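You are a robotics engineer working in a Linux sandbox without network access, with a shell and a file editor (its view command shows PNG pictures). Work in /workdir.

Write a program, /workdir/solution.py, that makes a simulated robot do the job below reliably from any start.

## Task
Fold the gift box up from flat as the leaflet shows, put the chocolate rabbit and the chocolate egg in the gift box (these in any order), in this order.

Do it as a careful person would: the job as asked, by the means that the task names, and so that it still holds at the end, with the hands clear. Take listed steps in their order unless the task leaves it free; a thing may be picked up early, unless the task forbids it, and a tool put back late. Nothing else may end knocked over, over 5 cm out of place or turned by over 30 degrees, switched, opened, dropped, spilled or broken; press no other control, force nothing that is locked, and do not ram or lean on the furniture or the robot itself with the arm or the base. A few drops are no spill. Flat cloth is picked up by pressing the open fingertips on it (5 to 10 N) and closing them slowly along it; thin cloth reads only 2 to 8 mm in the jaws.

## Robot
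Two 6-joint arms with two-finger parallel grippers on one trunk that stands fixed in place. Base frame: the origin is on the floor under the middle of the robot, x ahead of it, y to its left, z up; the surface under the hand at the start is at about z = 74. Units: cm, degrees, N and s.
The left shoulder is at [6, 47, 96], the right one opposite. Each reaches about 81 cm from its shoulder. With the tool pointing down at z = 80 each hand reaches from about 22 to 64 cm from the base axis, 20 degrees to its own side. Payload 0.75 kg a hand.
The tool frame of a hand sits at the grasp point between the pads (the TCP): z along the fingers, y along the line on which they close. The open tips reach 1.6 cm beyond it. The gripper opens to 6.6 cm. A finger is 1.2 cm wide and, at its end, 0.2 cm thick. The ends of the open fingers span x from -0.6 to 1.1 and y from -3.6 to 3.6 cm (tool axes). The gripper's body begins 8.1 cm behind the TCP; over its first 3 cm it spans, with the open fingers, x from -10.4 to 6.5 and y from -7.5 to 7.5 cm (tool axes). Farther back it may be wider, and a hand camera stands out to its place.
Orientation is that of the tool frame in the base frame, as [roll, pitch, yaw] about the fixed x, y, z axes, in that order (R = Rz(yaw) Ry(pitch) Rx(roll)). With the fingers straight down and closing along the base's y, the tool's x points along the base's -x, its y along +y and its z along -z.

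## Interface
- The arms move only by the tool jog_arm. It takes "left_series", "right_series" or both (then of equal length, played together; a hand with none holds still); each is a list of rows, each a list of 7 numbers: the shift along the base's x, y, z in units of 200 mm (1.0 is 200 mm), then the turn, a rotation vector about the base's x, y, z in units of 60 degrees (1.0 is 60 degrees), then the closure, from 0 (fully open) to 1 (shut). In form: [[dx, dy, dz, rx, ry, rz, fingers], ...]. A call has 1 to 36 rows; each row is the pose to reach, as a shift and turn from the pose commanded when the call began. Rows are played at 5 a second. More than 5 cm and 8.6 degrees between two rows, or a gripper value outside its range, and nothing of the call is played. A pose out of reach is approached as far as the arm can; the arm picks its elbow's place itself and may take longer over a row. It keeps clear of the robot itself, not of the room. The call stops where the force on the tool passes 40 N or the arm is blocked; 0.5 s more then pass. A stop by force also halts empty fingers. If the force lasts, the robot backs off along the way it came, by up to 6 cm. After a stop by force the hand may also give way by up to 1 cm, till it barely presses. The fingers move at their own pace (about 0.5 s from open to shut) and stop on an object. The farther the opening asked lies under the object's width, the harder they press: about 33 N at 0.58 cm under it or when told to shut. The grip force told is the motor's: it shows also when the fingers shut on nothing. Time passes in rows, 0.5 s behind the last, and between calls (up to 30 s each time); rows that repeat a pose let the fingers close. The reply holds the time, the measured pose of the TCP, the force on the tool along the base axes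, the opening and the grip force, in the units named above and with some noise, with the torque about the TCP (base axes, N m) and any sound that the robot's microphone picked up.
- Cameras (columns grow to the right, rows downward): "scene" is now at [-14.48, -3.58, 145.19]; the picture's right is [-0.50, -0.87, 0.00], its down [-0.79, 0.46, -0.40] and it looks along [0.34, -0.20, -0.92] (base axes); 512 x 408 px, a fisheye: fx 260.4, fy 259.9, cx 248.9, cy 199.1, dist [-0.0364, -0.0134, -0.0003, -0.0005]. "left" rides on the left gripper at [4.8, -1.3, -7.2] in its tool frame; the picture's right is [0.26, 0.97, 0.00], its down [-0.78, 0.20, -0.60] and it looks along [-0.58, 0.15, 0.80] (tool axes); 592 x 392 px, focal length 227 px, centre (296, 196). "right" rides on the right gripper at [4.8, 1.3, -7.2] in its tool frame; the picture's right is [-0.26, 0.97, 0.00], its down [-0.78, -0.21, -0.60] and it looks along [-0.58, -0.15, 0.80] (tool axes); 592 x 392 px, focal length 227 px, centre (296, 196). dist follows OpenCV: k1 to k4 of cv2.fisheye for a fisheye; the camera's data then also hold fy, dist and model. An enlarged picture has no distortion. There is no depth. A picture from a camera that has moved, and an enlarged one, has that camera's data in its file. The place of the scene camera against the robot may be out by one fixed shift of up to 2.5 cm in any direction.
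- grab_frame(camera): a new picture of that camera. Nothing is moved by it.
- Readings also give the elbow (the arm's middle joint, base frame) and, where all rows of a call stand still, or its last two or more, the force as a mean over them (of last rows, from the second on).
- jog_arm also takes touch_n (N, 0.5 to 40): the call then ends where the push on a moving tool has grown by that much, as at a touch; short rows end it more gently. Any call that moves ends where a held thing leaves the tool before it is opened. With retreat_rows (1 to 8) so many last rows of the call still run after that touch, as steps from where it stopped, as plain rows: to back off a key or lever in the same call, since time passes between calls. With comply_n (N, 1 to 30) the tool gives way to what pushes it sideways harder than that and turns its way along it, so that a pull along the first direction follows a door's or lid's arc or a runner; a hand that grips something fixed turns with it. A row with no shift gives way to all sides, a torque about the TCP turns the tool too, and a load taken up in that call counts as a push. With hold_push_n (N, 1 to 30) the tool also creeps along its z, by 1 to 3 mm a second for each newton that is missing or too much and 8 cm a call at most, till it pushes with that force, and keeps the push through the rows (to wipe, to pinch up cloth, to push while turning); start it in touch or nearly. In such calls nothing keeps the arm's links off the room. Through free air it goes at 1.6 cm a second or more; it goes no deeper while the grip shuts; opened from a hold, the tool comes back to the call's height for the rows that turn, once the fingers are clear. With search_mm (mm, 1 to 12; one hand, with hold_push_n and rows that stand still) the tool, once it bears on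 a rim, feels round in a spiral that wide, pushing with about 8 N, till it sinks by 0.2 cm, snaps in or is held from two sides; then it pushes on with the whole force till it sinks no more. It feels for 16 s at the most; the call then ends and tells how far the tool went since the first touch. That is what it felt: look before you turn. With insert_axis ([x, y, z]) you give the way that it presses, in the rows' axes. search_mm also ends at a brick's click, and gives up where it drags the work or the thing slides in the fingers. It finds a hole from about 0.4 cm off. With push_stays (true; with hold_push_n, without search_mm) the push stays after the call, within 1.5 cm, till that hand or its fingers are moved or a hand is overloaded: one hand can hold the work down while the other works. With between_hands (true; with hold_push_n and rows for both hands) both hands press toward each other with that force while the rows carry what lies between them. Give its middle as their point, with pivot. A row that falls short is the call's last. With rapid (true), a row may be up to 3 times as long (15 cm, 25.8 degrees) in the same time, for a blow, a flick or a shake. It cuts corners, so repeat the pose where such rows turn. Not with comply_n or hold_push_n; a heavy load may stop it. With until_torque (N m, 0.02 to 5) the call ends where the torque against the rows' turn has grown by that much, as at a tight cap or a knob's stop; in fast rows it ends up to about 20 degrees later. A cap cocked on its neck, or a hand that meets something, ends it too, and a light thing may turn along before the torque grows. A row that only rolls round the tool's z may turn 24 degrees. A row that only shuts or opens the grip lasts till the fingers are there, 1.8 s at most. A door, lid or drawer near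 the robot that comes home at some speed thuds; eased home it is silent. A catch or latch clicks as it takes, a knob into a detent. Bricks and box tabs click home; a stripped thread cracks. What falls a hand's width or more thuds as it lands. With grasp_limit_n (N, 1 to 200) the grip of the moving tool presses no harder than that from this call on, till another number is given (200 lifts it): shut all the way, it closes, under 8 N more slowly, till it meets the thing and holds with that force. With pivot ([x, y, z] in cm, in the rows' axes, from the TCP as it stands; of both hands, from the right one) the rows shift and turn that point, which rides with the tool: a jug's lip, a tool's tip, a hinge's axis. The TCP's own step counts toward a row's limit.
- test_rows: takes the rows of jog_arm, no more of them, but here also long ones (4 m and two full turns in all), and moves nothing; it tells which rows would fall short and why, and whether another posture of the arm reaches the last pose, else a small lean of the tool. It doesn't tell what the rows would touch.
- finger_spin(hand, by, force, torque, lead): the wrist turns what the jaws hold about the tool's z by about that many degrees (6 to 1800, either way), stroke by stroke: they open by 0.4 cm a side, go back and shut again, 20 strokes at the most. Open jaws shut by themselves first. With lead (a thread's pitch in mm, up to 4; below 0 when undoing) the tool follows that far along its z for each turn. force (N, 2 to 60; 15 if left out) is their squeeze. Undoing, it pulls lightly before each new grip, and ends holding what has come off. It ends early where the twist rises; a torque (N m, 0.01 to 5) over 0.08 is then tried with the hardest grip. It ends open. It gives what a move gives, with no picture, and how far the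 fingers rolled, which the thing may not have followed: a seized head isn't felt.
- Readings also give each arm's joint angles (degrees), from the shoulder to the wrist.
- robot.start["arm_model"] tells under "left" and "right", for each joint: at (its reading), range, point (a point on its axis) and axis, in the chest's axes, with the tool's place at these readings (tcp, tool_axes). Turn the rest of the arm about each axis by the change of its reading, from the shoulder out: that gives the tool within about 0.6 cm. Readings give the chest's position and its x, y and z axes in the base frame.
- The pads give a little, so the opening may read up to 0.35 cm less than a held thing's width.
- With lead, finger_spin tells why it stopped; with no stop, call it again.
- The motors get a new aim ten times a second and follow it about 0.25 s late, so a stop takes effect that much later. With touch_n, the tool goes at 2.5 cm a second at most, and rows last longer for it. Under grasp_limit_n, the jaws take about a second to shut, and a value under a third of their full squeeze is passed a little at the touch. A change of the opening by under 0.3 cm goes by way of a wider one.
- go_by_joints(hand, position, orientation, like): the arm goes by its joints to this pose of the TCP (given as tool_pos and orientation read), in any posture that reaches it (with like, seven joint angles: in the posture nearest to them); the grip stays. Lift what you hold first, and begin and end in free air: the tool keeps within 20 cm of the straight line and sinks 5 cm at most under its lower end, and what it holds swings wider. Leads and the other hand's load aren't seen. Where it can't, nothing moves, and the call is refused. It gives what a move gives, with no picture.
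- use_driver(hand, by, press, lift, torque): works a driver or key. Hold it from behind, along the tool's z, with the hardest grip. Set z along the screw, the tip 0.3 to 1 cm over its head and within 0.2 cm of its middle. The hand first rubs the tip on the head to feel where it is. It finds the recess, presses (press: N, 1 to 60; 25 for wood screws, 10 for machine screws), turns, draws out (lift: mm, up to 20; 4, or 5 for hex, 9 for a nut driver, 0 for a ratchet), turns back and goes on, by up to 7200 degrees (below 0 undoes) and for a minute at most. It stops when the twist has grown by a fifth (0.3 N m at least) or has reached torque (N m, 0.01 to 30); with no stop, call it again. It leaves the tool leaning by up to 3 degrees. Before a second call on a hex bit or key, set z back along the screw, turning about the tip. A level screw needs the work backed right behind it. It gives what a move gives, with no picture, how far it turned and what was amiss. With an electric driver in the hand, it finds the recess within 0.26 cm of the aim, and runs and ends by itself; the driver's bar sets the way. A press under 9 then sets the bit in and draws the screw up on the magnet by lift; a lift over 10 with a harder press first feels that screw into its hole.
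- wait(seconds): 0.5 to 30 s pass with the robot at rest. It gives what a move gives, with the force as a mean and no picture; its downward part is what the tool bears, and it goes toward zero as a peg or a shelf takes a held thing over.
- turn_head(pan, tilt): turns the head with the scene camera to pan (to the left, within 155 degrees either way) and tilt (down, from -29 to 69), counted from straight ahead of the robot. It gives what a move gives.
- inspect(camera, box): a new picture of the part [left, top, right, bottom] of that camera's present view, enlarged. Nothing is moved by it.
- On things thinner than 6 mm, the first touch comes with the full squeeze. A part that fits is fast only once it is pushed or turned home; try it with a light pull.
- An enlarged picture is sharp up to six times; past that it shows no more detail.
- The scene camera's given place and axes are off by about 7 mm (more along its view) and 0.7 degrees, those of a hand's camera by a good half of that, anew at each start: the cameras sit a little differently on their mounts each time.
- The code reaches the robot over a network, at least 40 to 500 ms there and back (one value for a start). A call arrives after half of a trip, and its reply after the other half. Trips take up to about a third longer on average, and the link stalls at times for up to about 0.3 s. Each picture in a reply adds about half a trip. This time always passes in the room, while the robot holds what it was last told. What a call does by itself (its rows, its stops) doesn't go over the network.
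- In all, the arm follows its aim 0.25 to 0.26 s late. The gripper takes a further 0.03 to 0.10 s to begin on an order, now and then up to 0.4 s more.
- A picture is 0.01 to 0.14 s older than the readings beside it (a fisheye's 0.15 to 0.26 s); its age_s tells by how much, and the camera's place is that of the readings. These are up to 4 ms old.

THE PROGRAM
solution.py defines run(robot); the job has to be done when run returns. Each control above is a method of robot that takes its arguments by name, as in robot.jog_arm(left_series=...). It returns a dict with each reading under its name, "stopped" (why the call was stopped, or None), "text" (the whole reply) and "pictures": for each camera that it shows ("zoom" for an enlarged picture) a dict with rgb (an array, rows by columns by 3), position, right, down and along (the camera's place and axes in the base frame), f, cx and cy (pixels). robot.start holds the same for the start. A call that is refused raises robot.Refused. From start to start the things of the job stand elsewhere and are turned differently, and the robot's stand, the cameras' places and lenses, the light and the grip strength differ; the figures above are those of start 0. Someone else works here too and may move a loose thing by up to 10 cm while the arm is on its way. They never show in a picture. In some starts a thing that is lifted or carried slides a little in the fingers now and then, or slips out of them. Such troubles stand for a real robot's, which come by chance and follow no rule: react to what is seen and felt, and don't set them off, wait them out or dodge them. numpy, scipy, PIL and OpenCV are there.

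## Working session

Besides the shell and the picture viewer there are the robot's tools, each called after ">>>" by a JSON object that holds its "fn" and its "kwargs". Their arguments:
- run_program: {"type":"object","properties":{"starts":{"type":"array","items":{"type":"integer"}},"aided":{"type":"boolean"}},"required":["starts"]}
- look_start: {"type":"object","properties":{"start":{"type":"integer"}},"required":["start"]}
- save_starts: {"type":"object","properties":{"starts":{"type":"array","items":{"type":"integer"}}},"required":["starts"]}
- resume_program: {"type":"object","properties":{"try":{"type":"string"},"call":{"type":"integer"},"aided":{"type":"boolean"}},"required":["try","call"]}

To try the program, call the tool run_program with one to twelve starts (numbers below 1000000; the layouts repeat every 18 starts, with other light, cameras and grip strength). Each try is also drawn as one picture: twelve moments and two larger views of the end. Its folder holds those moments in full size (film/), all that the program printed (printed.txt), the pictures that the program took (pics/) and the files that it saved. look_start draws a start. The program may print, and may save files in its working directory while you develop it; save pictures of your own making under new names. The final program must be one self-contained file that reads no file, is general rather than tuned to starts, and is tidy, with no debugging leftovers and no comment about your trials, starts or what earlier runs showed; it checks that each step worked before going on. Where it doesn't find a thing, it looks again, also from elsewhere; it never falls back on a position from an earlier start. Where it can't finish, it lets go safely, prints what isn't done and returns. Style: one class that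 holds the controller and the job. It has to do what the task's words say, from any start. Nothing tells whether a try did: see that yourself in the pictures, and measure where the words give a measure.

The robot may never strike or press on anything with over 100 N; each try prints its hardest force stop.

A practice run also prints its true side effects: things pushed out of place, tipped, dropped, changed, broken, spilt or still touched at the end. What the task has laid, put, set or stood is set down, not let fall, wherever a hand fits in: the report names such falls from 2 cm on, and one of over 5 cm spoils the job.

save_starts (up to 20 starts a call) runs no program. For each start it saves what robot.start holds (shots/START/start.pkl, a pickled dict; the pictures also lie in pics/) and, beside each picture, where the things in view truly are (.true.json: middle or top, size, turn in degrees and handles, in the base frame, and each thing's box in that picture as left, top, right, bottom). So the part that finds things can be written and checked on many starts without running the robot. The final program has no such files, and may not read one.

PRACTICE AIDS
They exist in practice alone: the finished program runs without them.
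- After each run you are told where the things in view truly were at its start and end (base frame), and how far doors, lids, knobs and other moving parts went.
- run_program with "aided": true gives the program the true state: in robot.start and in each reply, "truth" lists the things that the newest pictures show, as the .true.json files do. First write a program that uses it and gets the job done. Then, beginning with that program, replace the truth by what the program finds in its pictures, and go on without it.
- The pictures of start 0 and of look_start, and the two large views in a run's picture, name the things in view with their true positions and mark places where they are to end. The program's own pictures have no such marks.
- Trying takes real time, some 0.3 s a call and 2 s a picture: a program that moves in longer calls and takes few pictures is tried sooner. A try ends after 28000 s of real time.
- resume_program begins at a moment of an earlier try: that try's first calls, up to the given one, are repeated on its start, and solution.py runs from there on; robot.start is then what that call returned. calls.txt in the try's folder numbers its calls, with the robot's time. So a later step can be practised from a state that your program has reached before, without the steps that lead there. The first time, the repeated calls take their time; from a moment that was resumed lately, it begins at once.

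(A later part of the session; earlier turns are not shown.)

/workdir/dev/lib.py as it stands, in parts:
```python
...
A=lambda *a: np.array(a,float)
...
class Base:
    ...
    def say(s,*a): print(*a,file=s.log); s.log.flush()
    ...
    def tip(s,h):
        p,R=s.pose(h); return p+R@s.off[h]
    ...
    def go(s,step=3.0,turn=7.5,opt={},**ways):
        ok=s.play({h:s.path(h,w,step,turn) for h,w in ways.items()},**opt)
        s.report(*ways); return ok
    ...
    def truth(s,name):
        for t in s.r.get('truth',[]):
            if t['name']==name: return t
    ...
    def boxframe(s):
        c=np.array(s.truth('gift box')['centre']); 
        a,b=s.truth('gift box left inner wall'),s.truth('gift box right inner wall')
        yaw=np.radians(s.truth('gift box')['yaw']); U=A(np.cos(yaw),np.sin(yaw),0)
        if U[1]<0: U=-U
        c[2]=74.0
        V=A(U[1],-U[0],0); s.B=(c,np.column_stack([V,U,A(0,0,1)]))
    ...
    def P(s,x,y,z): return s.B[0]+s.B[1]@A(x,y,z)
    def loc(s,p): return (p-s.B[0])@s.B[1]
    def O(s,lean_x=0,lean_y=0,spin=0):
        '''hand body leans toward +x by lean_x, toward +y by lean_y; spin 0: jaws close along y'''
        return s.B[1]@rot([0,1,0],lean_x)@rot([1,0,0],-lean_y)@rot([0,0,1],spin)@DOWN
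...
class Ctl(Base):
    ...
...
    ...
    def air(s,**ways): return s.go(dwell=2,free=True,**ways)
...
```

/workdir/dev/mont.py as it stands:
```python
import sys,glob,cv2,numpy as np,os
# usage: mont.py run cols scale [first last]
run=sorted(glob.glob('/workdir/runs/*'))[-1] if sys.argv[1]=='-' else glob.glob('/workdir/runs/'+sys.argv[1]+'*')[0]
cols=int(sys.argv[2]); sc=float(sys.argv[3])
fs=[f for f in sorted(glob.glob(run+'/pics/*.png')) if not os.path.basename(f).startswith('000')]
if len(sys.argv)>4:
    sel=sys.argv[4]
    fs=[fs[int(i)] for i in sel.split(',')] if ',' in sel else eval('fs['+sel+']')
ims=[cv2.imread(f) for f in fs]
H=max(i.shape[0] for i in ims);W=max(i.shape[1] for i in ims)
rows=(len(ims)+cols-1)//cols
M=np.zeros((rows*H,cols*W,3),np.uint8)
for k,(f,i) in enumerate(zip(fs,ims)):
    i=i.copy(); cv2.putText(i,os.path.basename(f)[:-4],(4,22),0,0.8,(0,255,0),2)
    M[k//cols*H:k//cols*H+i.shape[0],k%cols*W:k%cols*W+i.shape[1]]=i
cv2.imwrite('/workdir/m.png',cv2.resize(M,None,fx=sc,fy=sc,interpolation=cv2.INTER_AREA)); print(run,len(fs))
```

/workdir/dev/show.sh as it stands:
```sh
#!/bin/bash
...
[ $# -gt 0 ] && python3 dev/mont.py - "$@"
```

```bash
cd /workdir; sed -i "s|-e 's/ \\\\\]/\]/g'|-e 's/ \\\\]/]/g' -e 's/, 74.1\\\\]/]/'|" dev/show.sh; dev/show.sh 4 0.55
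```

```text
runs/014_start0
#15 t26.7 l [-10.77 0.63 0.74] e[-0.26 -0.07 -1.03] F[-12. 4. -12.] w6.63 box[39.8, -4.0]-96.0,0 FW=8
#16 t28.2 l [-9.04 0.97 2.29] e[1.12 0.27 -0.23] F[-1. 1. -9.] w6.63 box[39.8, -4.0]-96.0,0
#18 t30.6 l [-8.7 0.81 3.19] e[0.71 0.11 -0.32] F[-2. 1. -10.] w6.63 box[39.8, -4.0]-96.0,0
#19 t32.4 l [-7.84 0.73 4.29] e[0.59 0.03 0.03] F[-8. 7. -1.] w6.63 box[39.7, -4.0]-96.0,0
#21 t34.7 l [-6.85 0.63 4.88] e[0.43 -0.07 0.14] F[-14. 13. 3.] w6.63 box[39.7, -4.1]-96.0,0
#22 t37.5 l [-10.76 0.57 2.87] e[0.24 -0.13 -0.13] F[12. -16. -9.] w6.63 box[39.7, -4.1]-96.0,0
#23 t40.0 l [-5.9 0.48 3.28] e[0.4 -0.22 0.28] F[-14. 14. 5.] w6.63 box[39.7, -4.1]-96.0,0
#24 t41.8 l [-9.31 0.54 2.67] e[0.19 -0.16 -0.33] F[14. -15. -8.] w6.63 box[39.7, -4.1]-96.0,0
#25 t44.1 l [-4.93 0.47 3.25] e[0.37 -0.23 0.25] F[-15. 15. 4.] w6.63 box[39.7, -4.1]-96.0,0
#26 t46.1 l [-9.38 0.61 2.73] e[0.12 -0.09 -0.27] F[15. -15. -9.] w6.63 box[39.7, -4.1]-96.0,0
 hand gap 1.2
#27 t48.9 l [-3.92 0.55 3.23] e[0.38 -0.15 0.23] F[-16. 14. 4.] w6.63 box[39.7, -4.1]-96.0,0
#29 t51.6 l [-9.24 0.48 2.75] e[0.26 -0.22 -0.25] F[13. -15. -9.] w6.63 box[39.7, -4.1]-96.0,0
 hand gap 1.1
#30 t54.6 l [-2.97 0.6 3.35] e[0.33 -0.1 0.35] F[-16. 15. 5.] w6.63 box[39.6, -4.1]-96.0,0
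 hand gap 1.2
#31 t57.0 l [-9.23 0.6 2.73] e[0.27 -0.1 -0.27] F[14. -14. -9.] w6.63 box[39.6, -4.1]-96.0,0
#32 t67.8 box[39.6, -4.1]-96.0,0
/workdir/runs/014_start0 4
```

View /workdir/m.png

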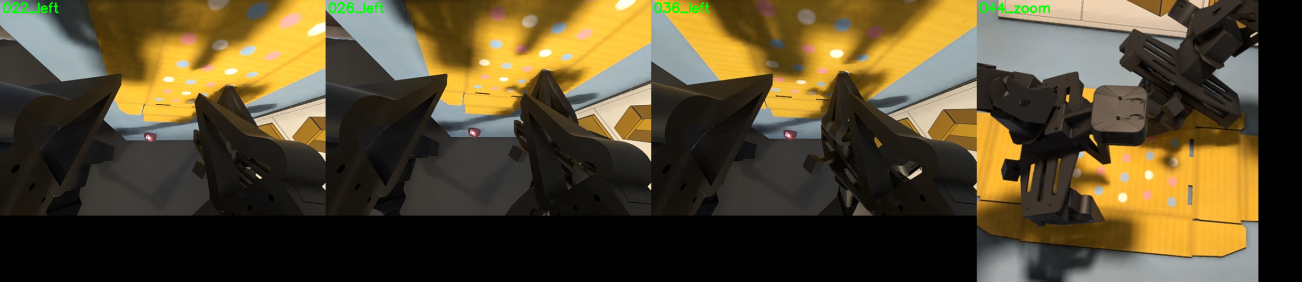

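```bash
cd /workdir; cat > dev/e5.py <<'EOF'
def run(robot):
    s=Ctl(robot,('013',8)); P=s.P; O=s.O
    s.go(right=[(None,)]*2,F={'right':(-3,0,-15)})
    for lean,g,N in ((-8,0,7),(-8,0,10),(0,0,10),(-8,0,13)):
        s.say('--- variant',lean,g,N); s.boxframe()
        s.off['left']=A(0.6,-3.3*(1-g)+(0.2 if g==1 else 0),1.6)
        s.air(left=[(P(-12,1,4),O(lean,30,-90),g),(P(-12,1,1.5),)])
        s.go(step=.5,left=[(P(-12,1,-0.1),)]); z0=s.loc(s.tip('left'))[2]
        s.go(step=.5,left=[(P(-10.7,1,z0-0.1),)],F={'left':(3,0,-2)})
        s.go(left=[(None,)]*3,F={'left':(N,0,-1)})
        for k,z in enumerate((0.5,0.8,1.1,1.4,1.7)):
            s.go(step=0.3,left=[(P(-10.7+z*z/9.7,1,z0+z),)],F={'left':(N,0,2)})
            if k and s.truth('gift box front wall')['now']<2: break
        s.go(step=0.7,left=[(P(-12,1,z0+z),)],F={'left':(0,0,0)})
        if s.truth('gift box front wall')['now']>3: break
EOF
cat dev/lib.py dev/e5.py > solution.py
```

```text
(no output)
```

>>> {"fn": "resume_program", "kwargs": {"try": "013_start0", "call": 8, "aided": true}}

```text
start 0: the program ran to its end; ended at 74 s after 38 calls; force stops 0; side effects: favour is still touched; picture: runs/015_start0/film.png
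truly, at the start (base frame, cm): gift box middle [39.7, -4.1, 74.1], turned -96.0 degrees; chocolate rabbit middle [58.6, 19.6, 77.9], turned 77.0 degrees; gift box inside top [40.1, -4.1, 74.3], turned -96.0 degrees; chocolate egg middle [34.7, -43.0, 75.5], turned 110.0 degrees; gift box left front ear middle [32.5, 8.4, 74.1], turned to 0.0 degrees (shut 90.0, open 0.0); gift box left wall top middle [41.2, 10.3, 74.1], turned to 0.0 degrees (shut 90.0, open 0.0); gift box left outer wall middle [40.9, 7.6, 74.1], turned to 0.0 degrees (shut 90.0, open 0.0); gift box left inner wall middle [41.5, 13.0, 74.1], turned to 0.0 degrees (shut 90.0, open 0.0); gift box right inner wall middle [37.8, -21.1, 74.1], turned to 0.0 degrees (shut 90.0, open 0.0); gift box right wall top middle [38.1, -18.5, 74.1], turned to 0.0 degrees (shut 90.0, open 0.0); gift box front wall middle [31.1, -3.2, 74.1], turned to 0.0 degrees (shut 90.0, open 0.0); gift box right back ear middle [46.8, -16.6, 74.1], turned to 0.0 degrees (shut 90.0, open 0.0); gift box left back ear middle [49.3, 6.7, 74.1], turned to 0.0 degrees (shut 90.0, open 0.0); gift box right outer wall middle [38.4, -15.7, 74.1], turned to 0.0 degrees (shut 90.0, open 0.0); gift box right front ear middle [30.0, -14.8, 74.1], turned to 0.0 degrees (shut 90.0, open 0.0); gift box back wall middle [48.2, -5.0, 74.1], turned to -0.0 degrees (shut 90.0, open 0.0)
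truly, at the end (base frame, cm): gift box middle [40.0, -4.3, 74.1], turned -97.0 degrees; chocolate rabbit middle [58.6, 19.6, 77.9], turned 77.0 degrees; gift box inside top [40.4, -4.3, 74.3], turned -97.0 degrees; chocolate egg middle [34.7, -43.0, 75.5], turned 110.0 degrees; gift box front wall middle [31.5, -3.3, 74.1], turned to -0.0 degrees (shut 90.0, open 0.0); gift box back wall middle [48.5, -5.2, 74.2], turned to 0.3 degrees (shut 90.0, open 0.0); gift box right outer wall middle [38.6, -15.9, 74.2], turned to 0.0 degrees (shut 90.0, open 0.0); gift box right back ear middle [47.0, -16.8, 74.2], turned to 0.0 degrees (shut 90.0, open 0.0); gift box left front ear middle [33.0, 8.3, 74.2], turned to 0.1 degrees (shut 90.0, open 0.0); gift box right wall top middle [38.3, -18.6, 74.2], turned to -0.0 degrees (shut 90.0, open 0.0); gift box right front ear middle [30.2, -14.9, 74.2], turned to 0.1 degrees (shut 90.0, open 0.0); gift box left outer wall middle [41.3, 7.4, 74.2], turned to 0.0 degrees (shut 90.0, open 0.0); gift box left back ear middle [49.7, 6.4, 74.2], turned to 0.0 degrees (shut 90.0, open 0.0); gift box right inner wall middle [38.0, -21.3, 74.2], turned to -0.0 degrees (shut 90.0, open 0.0); gift box left wall top middle [41.7, 10.1, 74.2], turned to -0.0 degrees (shut 90.0, open 0.0); gift box left inner wall middle [42.0, 12.8, 74.2], turned to -0.0 degrees (shut 90.0, open 0.0)
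truly, parts that move: gift box left front ear turns from 90 (shut) to 0 (open) degrees: 0 at the start, 0 to 0.1 on the way, 0.1 at the end; gift box left wall top turns from 90 (shut) to 0 (open) degrees: 0 at the start, 0 to 0 on the way, -0 at the end; gift box left outer wall turns from 90 (shut) to 0 (open) degrees: 0 at the start, 0 to 0 on the way, 0 at the end; gift box left inner wall turns from 90 (shut) to 0 (open) degrees: 0 at the start, 0 to 0 on the way, -0 at the end; gift box right inner wall turns from 90 (shut) to 0 (open) degrees: 0 at the start, 0 to 0 on the way, -0 at the end; gift box right wall top turns from 90 (shut) to 0 (open) degrees: 0 at the start, 0 to 0 on the way, -0 at the end; gift box front wall turns from 90 (shut) to 0 (open) degrees: 0 at the start, 0 to 13 on the way, -0 at the end; gift box right back ear turns from 90 (shut) to 0 (open) degrees: 0 at the start, 0 to 0 on the way, 0 at the end
```

```bash
cd /workdir; dev/show.sh | sed -e 's/ w6.6.//' -e 's/ t[0-9.]* / /'
```

```text
runs/015_start0
#9 r [4.07 -0.73 0.63] e[0.07 0.27 0.33] F[13. 10. 21.] w0.0 box[39.7, -3.9]-96.0,0
--- variant -8 0 7
#10 l [-11.93 1.15 1.41] e[0.07 0.15 -0.09] F[1. -1. 5.] box[39.7, -3.9]-96.0,0
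#11 l [-11.83 0.82 0.12] e[0.17 -0.18 0.22] F[-12. 14. 12.] box[39.7, -3.9]-96.0,0
#12 l [-10.9 0.63 0.12] e[-0.2 -0.37 0.1] F[-19. 15. 13.] box[39.7, -4.0]-96.0,0
#13 l [-10.87 0.61 0.12] e[-0.17 -0.39 0.1] F[-18. 11. 11.] box[39.7, -4.0]-96.0,0
#14 l [-10.89 0.63 0.3] e[-0.22 -0.37 -0.32] F[-6. -7. -13.] box[39.7, -4.0]-96.0,0 FW=2
#15 l [-10.88 0.63 0.44] e[-0.24 -0.37 -0.48] F[-7. -7. -13.] box[39.7, -4.0]-96.0,0 FW=4
#16 l [-10.85 0.62 0.67] e[-0.28 -0.38 -0.55] F[-6. -5. -14.] box[39.7, -4.0]-96.0,0 FW=7
#17 l [-10.82 0.61 0.99] e[-0.32 -0.39 -0.53] F[-12. -2. -14.] box[39.7, -4.0, 74.2]-96.0,0 FW=10
#18 l [-10.78 0.62 1.21] e[-0.38 -0.38 -0.61] F[-12. -2. -15.] box[39.7, -4.0, 74.2]-96.0,0 FW=12
#19 l [-11.94 0.92 1.52] e[0.06 -0.08 -0.3] F[12. -14. -10.] box[39.7, -4.0]-96.0,0
--- variant -8 0 10
#20 l [-11.82 0.72 1.68] e[0.18 -0.28 0.18] F[-7. 7. 6.] box[39.7, -4.0]-96.0,0
#21 l [-11.81 0.78 0.14] e[0.19 -0.22 0.24] F[-7. 9. 7.] box[39.7, -4.0]-96.0,0
#22 l [-10.91 0.69 0.11] e[-0.21 -0.31 0.07] F[-18. 15. 11.] box[39.7, -4.0]-96.0,0
#23 l [-10.86 0.66 0.11] e[-0.16 -0.34 0.07] F[-21. 13. 8.] box[39.7, -4.0]-96.0,0
#24 l [-10.82 0.67 0.23] e[-0.14 -0.33 -0.42] F[-7. -8. -13.] box[39.8, -4.1]-96.0,0 FW=1
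#25 l [-10.8 0.69 0.36] e[-0.17 -0.31 -0.59] F[-11. -2. -13.] box[39.8, -4.1]-96.0,0 FW=3
#26 l [-10.77 0.65 0.64] e[-0.19 -0.35 -0.61] F[-13. -2. -14.] box[39.8, -4.1]-96.0,0 FW=6
#27 l [-10.74 0.63 0.96] e[-0.24 -0.37 -0.59] F[-15. 1. -14.] box[39.8, -4.1, 74.2]-96.0,0 FW=10
#28 l [-10.68 0.65 1.21] e[-0.28 -0.35 -0.64] F[-15. 0. -14.] box[39.8, -4.1, 74.2]-96.0,0 FW=13
#29 l [-11.74 0.98 1.69] e[0.26 -0.02 -0.15] F[11. -14. -10.] box[39.8, -4.1]-96.0,0
--- variant 0 0 10
#30 l [-11.91 0.75 1.67] e[0.09 -0.25 0.17] F[-10. 12. 7.] box[39.8, -4.1]-96.0,0
#31 l [-11.74 0.76 0.29] e[0.26 -0.24 0.39] F[-8. 8. 10.] w6.56 box[39.8, -4.1]-96.0,0
#32 l [-10.93 0.74 0.3] e[-0.23 -0.26 0.11] F[-21. 15. 10.] w6.59 box[39.8, -4.1]-96.0,0
#33 l [-10.88 0.69 0.33] e[-0.18 -0.31 0.14] F[-27. 15. 9.] w6.59 box[39.8, -4.1]-96.0,0
#34 l [-8.25 1.52 1.19] e[2.42 0.52 0.4] F[-0. -0. -10.] w6.59 box[39.8, -4.1]-96.0,0
#35 l [-8.21 1.35 1.62] e[2.42 0.35 0.53] F[-2. 1. -9.] w6.59 box[39.8, -4.1]-96.0,0
#36 l [-11.85 1.16 0.62] e[0.15 0.16 -0.46] F[14. -14. -9.] w6.59 box[39.8, -4.1]-96.0,0
--- variant -8 0 13
#37 l [-11.84 1.04 1.51] e[0.16 0.04 0.01] F[4. -3. 6.] w6.59 box[39.8, -4.1]-96.0,0
#38 l [-11.97 0.88 0.11] e[0.03 -0.12 0.21] F[-9. 15. 11.] w6.59 box[39.8, -4.1]-96.0,0
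#39 l [-10.96 0.82 0.12] e[-0.26 -0.18 0.11] F[-17. 13. 10.] w6.59 box[39.8, -4.1]-96.0,0
#40 l [-10.86 0.79 0.13] e[-0.16 -0.21 0.12] F[-28. 18. 11.]box[39.8, -4.2]-96.0,0
#41 l [-10.8 0.77 0.16] e[-0.13 -0.23 -0.44] F[-10. -7. -12.]box[39.9, -4.2]-96.0,0
#42 l [-10.72 0.77 0.36] e[-0.09 -0.23 -0.54] F[-12. -5. -14.]box[39.9, -4.2]-97.0,0 FW=3
#43 l [-10.7 0.76 0.68] e[-0.13 -0.24 -0.53] F[-17. -2. -14.]box[39.9, -4.2]-97.0,0 FW=7
#44 l [-10.65 0.79 0.86] e[-0.15 -0.21 -0.65] F[-19. 1. -13.]box[40.0, -4.2]-97.0,0 FW=9
#45 l [-10.6 0.77 1.08] e[-0.19 -0.23 -0.73] F[-18. 2. -13.]box[40.0, -4.2, 74.2]-97.0,0 FW=12
#46 l [-11.99 0.93 1.38] e[0.01 -0.07 -0.43] F[12. -13. -10.] w6.59 box[40.0, -4.3]-97.0,0
```

```bash
cd /workdir; ls; cat dev/lib.py; cat dev/e5.py; cat dev/show.sh
```

```text
dev
m.png
m0.png
m1.png
pics
runs
shots
solution.py
start0
import numpy as np, cv2, pickle
from scipy.spatial.transform import Rotation as Rot
np.set_printoptions(precision=2, suppress=True, linewidth=160)
A=lambda *a: np.array(a,float)
def unit(v): v=np.asarray(v,float); return v/np.linalg.norm(v)
def rot(axis,deg): return Rot.from_rotvec(unit(axis)*np.radians(deg)).as_matrix()
def rv(R): return np.degrees(Rot.from_matrix(R).as_rotvec())
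def frame(z,y):
    z=unit(z); y=np.asarray(y,float); y=unit(y-z*(y@z)); return np.column_stack([np.cross(y,z),y,z])
DOWN=np.diag([-1.,1,-1])
class Base:
    def __init__(s,robot):
        s.robot=robot; s.r=robot.start; s.log=open('log.txt','w')
        s.cmd={h:s.pose(h) for h in('left','right')}
        s.g={h:float(np.clip(1-s.r[h+'_grip_width']/6.6,0,1)) for h in s.cmd}
        s.B=(A(0,0,0),np.eye(3)); s.n=0; s.states={}; s.off={h:A(0,0,1.6) for h in s.cmd}
    def say(s,*a): print(*a,file=s.log); s.log.flush()
    def pose(s,h):
        return np.array(s.r[h+'_tool_pos']),Rot.from_euler('xyz',s.r[h+'_orientation'],degrees=True).as_matrix()
    def tip(s,h):
        p,R=s.pose(h); return p+R@s.off[h]
    def call(s,name,**k):
        r=getattr(s.robot,name)(**k); s.r={**s.r,**r}; s.n+=1
        return r
    def snap(s):
        s.states[s.n]=pickle.dumps((s.cmd,s.g,s.off,s.B)); pickle.dump(s.states,open('states.pkl','wb'))
    def restore(s,run,n):
        s.cmd,s.g,s.off,s.B=pickle.loads(pickle.load(open(f'/workdir/runs/{run}/states.pkl','rb'))[n]); s.n=n
    def rows(s,h,poses):
        p0,R0=s.cmd[h]
        return [[*map(float,(p-p0)/20),*map(float,rv(R@R0.T)/60),float(g)] for p,R,g in poses]
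    def play(s,paths,**opt):
        n=max(map(len,paths.values()))
        paths={h:list(P)+[P[-1]]*(n-len(P)) for h,P in paths.items()}
        for i in range(0,n,36):
            part={h:P[i:i+36] for h,P in paths.items()}
            s.call('jog_arm',**{h+'_series':s.rows(h,P) for h,P in part.items()},**opt)
            for h,P in part.items():
                s.cmd[h]=P[-1][:2]; s.g[h]=P[-1][2]
            if s.r['stopped']:
                s.say('STOP',s.r['stopped'])
                for h in part: s.cmd[h]=s.pose(h)
                s.snap(); return False
            s.snap()
        return True
    def path(s,h,way,step=3.0,turn=7.5):
        """way: list of (tip, R or None, g or None) -> rows of TCP poses"""
        p,R=s.cmd[h]; t=p+R@s.off[h]; g=s.g[h]; out=[]
        for w in way:
            t1=t if w[0] is None else np.asarray(w[0],float); R1=R if len(w)<2 or w[1] is None else w[1]; g=g if len(w)<3 or w[2] is None else w[2]
            d=rv(R1@R.T); n=max(1,int(np.ceil(max(np.linalg.norm(t1-t)/step,np.linalg.norm(d)/turn))))
            for k in range(1,n+1):
                Rk=Rot.from_rotvec(np.radians(d)*k/n).as_matrix()@R
                out.append((t+(t1-t)*k/n-Rk@s.off[h],Rk,g))
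            t,R=t1,R1
        return out
    def go(s,step=3.0,turn=7.5,opt={},**ways):
        ok=s.play({h:s.path(h,w,step,turn) for h,w in ways.items()},**opt)
        s.report(*ways); return ok
    def ctip(s,h): p,R=s.cmd[h]; return p+R@s.off[h]
    def report(s,*hands):
        t=f"#{s.n} t{s.r['clock']}"
        for h in hands:
            t+=f" {h[0]} {s.loc(s.tip(h))} e{(s.tip(h)-s.ctip(h))@s.B[1]} F{np.round(np.array(s.r[h+'_wrist_force'])@s.B[1])} w{s.r[h+'_grip_width']}"
        s.say(t,s.angles(),*[l for l in s.r['text'].split('\n') if 'sound' in l.lower() or 'heard' in l.lower() or 'short' in l.lower()])
    def truth(s,name):
        for t in s.r.get('truth',[]):
            if t['name']==name: return t
    def angles(s):
        o=''
        for t in sorted(s.r.get('truth',[]),key=lambda t:t['name']):
            if 'now' in t and abs(t['now'])>0.4: o+=' '+''.join(w[0] for w in t['name'].split()[2:]).upper()+f"={t['now']:.0f}"
            if t['name']=='gift box': o+=f" box{t['centre']}{t['yaw']},{t['tilt']}"
        return o
    def boxframe(s):
        c=np.array(s.truth('gift box')['centre']); 
        a,b=s.truth('gift box left inner wall'),s.truth('gift box right inner wall')
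        yaw=np.radians(s.truth('gift box')['yaw']); U=A(np.cos(yaw),np.sin(yaw),0)
        if U[1]<0: U=-U
        c[2]=74.0
        V=A(U[1],-U[0],0); s.B=(c,np.column_stack([V,U,A(0,0,1)]))
    # box frame: x = toward back wall, y = toward left end, z = height over table
    def P(s,x,y,z): return s.B[0]+s.B[1]@A(x,y,z)
    def loc(s,p): return (p-s.B[0])@s.B[1]
    def O(s,lean_x=0,lean_y=0,spin=0):
        '''hand body leans toward +x by lean_x, toward +y by lean_y; spin 0: jaws close along y'''
        return s.B[1]@rot([0,1,0],lean_x)@rot([1,0,0],-lean_y)@rot([0,0,1],spin)@DOWN
    def project(s,cam,P):
        d=np.asarray(P)-cam['position']; x,y,z=d@cam['right'],d@cam['down'],d@cam['along']
        if cam.get('model')=='fisheye':
            r=np.hypot(x,y); th=np.arctan2(r,z); k=cam['dist']; td=th*(1+k[0]*th**2+k[1]*th**4+k[2]*th**6+k[3]*th**8)
            return A(cam['cx']+cam['f']*td*x/r,cam['cy']+cam['fy']*td*y/r)
        return A(cam['cx']+cam['f']*x/z,cam['cy']+cam['f']*y/z)
    def grab(s,c):
        pic=s.call('grab_frame',camera=c)['pictures'][c]; s.snap()
        if c=='scene': s.scene=pic
        return pic
    def zoom(s,P,half=42):
        cam=getattr(s,'scene',None) or s.robot.start['pictures'].get('scene') or s.grab('scene')
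        u,v=s.project(cam,P)
        pic=s.call('inspect',camera='scene',box=[int(u-half),int(v-half),int(u+half),int(v+half)])['pictures']['zoom']; s.snap()
        return pic
class Arm:
    def __init__(s,m,chest):
        k=[0,1,3,4,5,6]
        s.q0=np.array(m['at'])[k]; s.pt=np.array(m['point'])[k]+chest; s.ax=np.array([unit(a) for a in np.array(m['axis'])[k]])
        s.tcp=np.array(m['tcp'])+chest; u,_,vt=np.linalg.svd(np.array(m['tool_axes']).T); s.R0=u@vt; s.range=np.array(m['range'])[k]
    def fk(s,q):
        R=np.eye(3); t=np.zeros(3); ax=[]; pt=[]
        for a,p,d in zip(s.ax,s.pt,q-s.q0):
            ax.append(R@a); pt.append(R@p+t); Rj=rot(a,d); t=R@(p-Rj@p)+t; R=R@Rj
        tcp=R@s.tcp+t; ax=np.array(ax)
        return tcp,R@s.R0,np.vstack([np.cross(ax,tcp-np.array(pt)).T*np.pi/180,ax.T])
    def ik(s,p,R,q):
        q=np.array(q,float)
        for _ in range(40):
            p1,R1,J=s.fk(q); e=np.r_[p-p1,rv(R@R1.T)]
            if np.abs(e).max()<1e-3: break
            d=np.linalg.solve(J.T@J+1e-5*np.eye(6),J.T@e); q+=d*min(1,20/np.abs(d).max())
        return q,np.abs(e).max()
    def sag(s,q):
        p,R,J=s.fk(q); lever=np.cross(J[3:].T,0.014*R[:,0]-0.155*R[:,2])[:,2]
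        return (J[2]*0.573+lever)*A(0,3.24,0.72,8.0,3.7,0)
BAND=A(0.2,1.05,0.48,0.2,0.25,0.25)
KP=A(3.0,3.5,5.2,1.0,1.3,0.7)
K6=[0,1,3,4,5,6]
def hand_boxes(g):
    w=3.3*(1-g); B=[(-2.6,2.6,-7.6,7.6,-11.5,-7.0),(-10.6,-2.6,-2.3,2.3,-13,-8),(2.6,6.5,-2.6,2.6,-8.8,-5.8),(-2.8,2.8,-3,3,-22,-11)]
    for z0,z1,a,t in((-7,-3,1.7,2.8),(-3,-0.7,1.3,1.9),(-0.7,1.6,0.9,1.0)): B+=[(-a,a,w,w+t,z0,z1),(-a,a,-w-t,-w,z0,z1)]
    return np.array(B).reshape(-1,3,2)
def hand_points(p,R,g):
    out=[]
    for b in hand_boxes(g):
        ax=[np.linspace(lo,hi,int((hi-lo)/1.6)+2) for lo,hi in b]; out.append(np.stack(np.meshgrid(*ax),-1).reshape(-1,3))
    return np.vstack(out)@R.T+p
def hand_gap(a,b):
    if np.linalg.norm(a[0]-b[0])>40: return 20.
    best=99
    for u,v in((a,b),(b,a)):
        X=((hand_points(*u)-v[0])@v[1])[:,None,:]; B=hand_boxes(v[2])
        d=np.maximum(B[:,:,0]-X,X-B[:,:,1]); best=min(best,(np.linalg.norm(np.maximum(d,0),axis=2)+np.minimum(d.max(2),0)).min())
    return best
class Ctl(Base):
    def __init__(s,robot,resume=None):
        Base.__init__(s,robot); s.X={}
        if resume:
            s.restore(*resume); return
        s.arm={h:Arm(s.r['arm_model'][h],np.array(s.r['chest position'])) for h in s.cmd}
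        s.resync()
    def resync(s):
        s.X.pop('Fleft',0); s.X.pop('Fright',0)
        s.des={h:s.pose(h) for h in s.cmd}; s.qd={h:s.qm(h) for h in s.cmd}; s.st={h:A(0,0.35,0,0,0,0) for h in s.cmd}; s.bias={h:np.zeros(6) for h in s.cmd}
        s.cmd={h:s.arm[h].fk(s.qd[h]+s.arm[h].sag(s.qd[h])+BAND*s.st[h])[:2] for h in s.cmd}
    KEEP='cmd g off B arm des qd st bias X'.split()
    def snap(s):
        d={k:getattr(s,k) for k in s.KEEP if k!='arm'}; d['arm']={h:a.__dict__ for h,a in s.arm.items()}; d['scene']={k:v for k,v in getattr(s,'scene',{}).items() if k!='rgb'}
        s.states[s.n]=pickle.dumps(d); pickle.dump(s.states,open('states.pkl','wb'))
    def restore(s,run,n):
        import glob
        s.states={k:v for k,v in pickle.load(open(glob.glob(f'/workdir/runs/{run}*')[0]+'/states.pkl','rb')).items() if k<=n}
        s.__dict__.update(pickle.loads(s.states[max(s.states)])); s.n=n
        for h,d in list(s.arm.items()): s.arm[h]=Arm.__new__(Arm); s.arm[h].__dict__=d
    def qm(s,h): return s.arm[h].ik(*s.pose(h),np.array(s.r[h+'_joint angles'])[K6])[0]
    def ctip(s,h): p,R=s.des[h]; return p+R@s.off[h]
    def plan(s,h,way,step,turn):
        keep=s.cmd[h]; s.cmd[h]=s.des[h]; out=s.path(h,way,step,turn); s.cmd[h]=keep; return out
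    def comp(s,h,poses,F=None,load=False):
        arm=s.arm[h]; out=[]
        for i,(p,R,g) in enumerate(poses):
            q,e=arm.ik(p,R,s.qd[h])
            if e>0.05 or q[2]<3: s.say('UNREACHABLE',h,s.loc(p),q,e); raise SystemError('reach')
            s.st[h]=np.clip(s.st[h]+(q-s.qd[h])/0.08,-1,1); s.qd[h]=q; s.des[h]=(p,R)
            J=arm.fk(q)[2]; Jt=J[:3]*0.573+np.cross(J[3:].T,R@s.off[h]/100).T
            d=Jt.T@s.X.get('F'+h,np.zeros(3))/KP if F is None else Jt.T@F[i]/KP
            if load: s.st[h]=np.clip(d/0.2,-1,1)
            out.append((*arm.fk(q+arm.sag(q)+BAND*s.st[h]+s.bias[h]+d)[:2],g))
        return out
    def go(s,step=2.5,turn=5.5,dwell=0,free=(),opt={},F={},load=(),**ways):
        paths={}; q0=dict(s.qd); PP={h:[(*s.des[h],s.g[h])] for h in s.des}
        for h,w in ways.items():
            P=s.plan(h,w,step,turn); PP[h]=P; P=P+P[-1:]*dwell
            F0=s.X.get('F'+h,np.zeros(3)); F1=s.B[1]@A(*F[h]) if h in F else F0; s.X['F'+h]=F1
            paths[h]=s.comp(h,P,[F0+(F1-F0)*(i+1)/len(P) for i in range(len(P))],h in load)
        n=max(map(len,PP.values())); gap=min(hand_gap(*[PP[h][min(i,len(PP[h])-1)] for h in('left','right')]) for i in range(n))
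        if gap<1.5: s.say('   hand gap %.1f'%gap)
        ok=s.play(paths,**opt)
        if not ok: s.resync()
        for h in ways:
            if free is True or h in free:
                moved=(np.abs(s.st[h])>0.99)&((s.qd[h]-q0[h])*s.st[h]>0.4)
                s.bias[h]=s.bias[h]+0.7*moved*np.clip(s.qd[h]-s.qm(h),-1,1)
        s.snap(); s.report(*ways)
        with open('data.pkl','ab') as f: pickle.dump((s.n,dict(s.cmd),dict(s.qd),dict(s.st),dict(s.bias),dict(s.off),{k:v for k,v in s.r.items() if k.startswith(('left','right'))}),f)
        return ok
    def air(s,**ways): return s.go(dwell=2,free=True,**ways)
    def here(s,h):
        s.des[h]=s.pose(h); s.qd[h]=s.qm(h)
    def push(s,h,F,rows=3):
        s.go(**{h:[(None,)]*rows},F={h:F},load=(h,))
def run(robot):
    s=Ctl(robot,('013',8)); P=s.P; O=s.O
    s.go(right=[(None,)]*2,F={'right':(-3,0,-15)})
    for lean,g,N in ((-8,0,7),(-8,0,10),(0,0,10),(-8,0,13)):
        s.say('--- variant',lean,g,N); s.boxframe()
        s.off['left']=A(0.6,-3.3*(1-g)+(0.2 if g==1 else 0),1.6)
        s.air(left=[(P(-12,1,4),O(lean,30,-90),g),(P(-12,1,1.5),)])
        s.go(step=.5,left=[(P(-12,1,-0.1),)]); z0=s.loc(s.tip('left'))[2]
        s.go(step=.5,left=[(P(-10.7,1,z0-0.1),)],F={'left':(3,0,-2)})
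        s.go(left=[(None,)]*3,F={'left':(N,0,-1)})
        for k,z in enumerate((0.5,0.8,1.1,1.4,1.7)):
            s.go(step=0.3,left=[(P(-10.7+z*z/9.7,1,z0+z),)],F={'left':(N,0,2)})
            if k and s.truth('gift box front wall')['now']<2: break
        s.go(step=0.7,left=[(P(-12,1,z0+z),)],F={'left':(0,0,0)})
        if s.truth('gift box front wall')['now']>3: break
#!/bin/bash
cd /workdir; R=$(ls -d runs/* | tail -1); echo $R; cut -c1-${W:-260} $R/log.txt | sed -e 's/\[ */[/g' -e 's/  */ /g' -e 's/ \]/]/g' -e 's/, 74.1\]/]/' | tail -${N:-200}; tail -5 $R/printed.txt | cut -c1-300
[ $# -gt 0 ] && python3 dev/mont.py - "$@"
```

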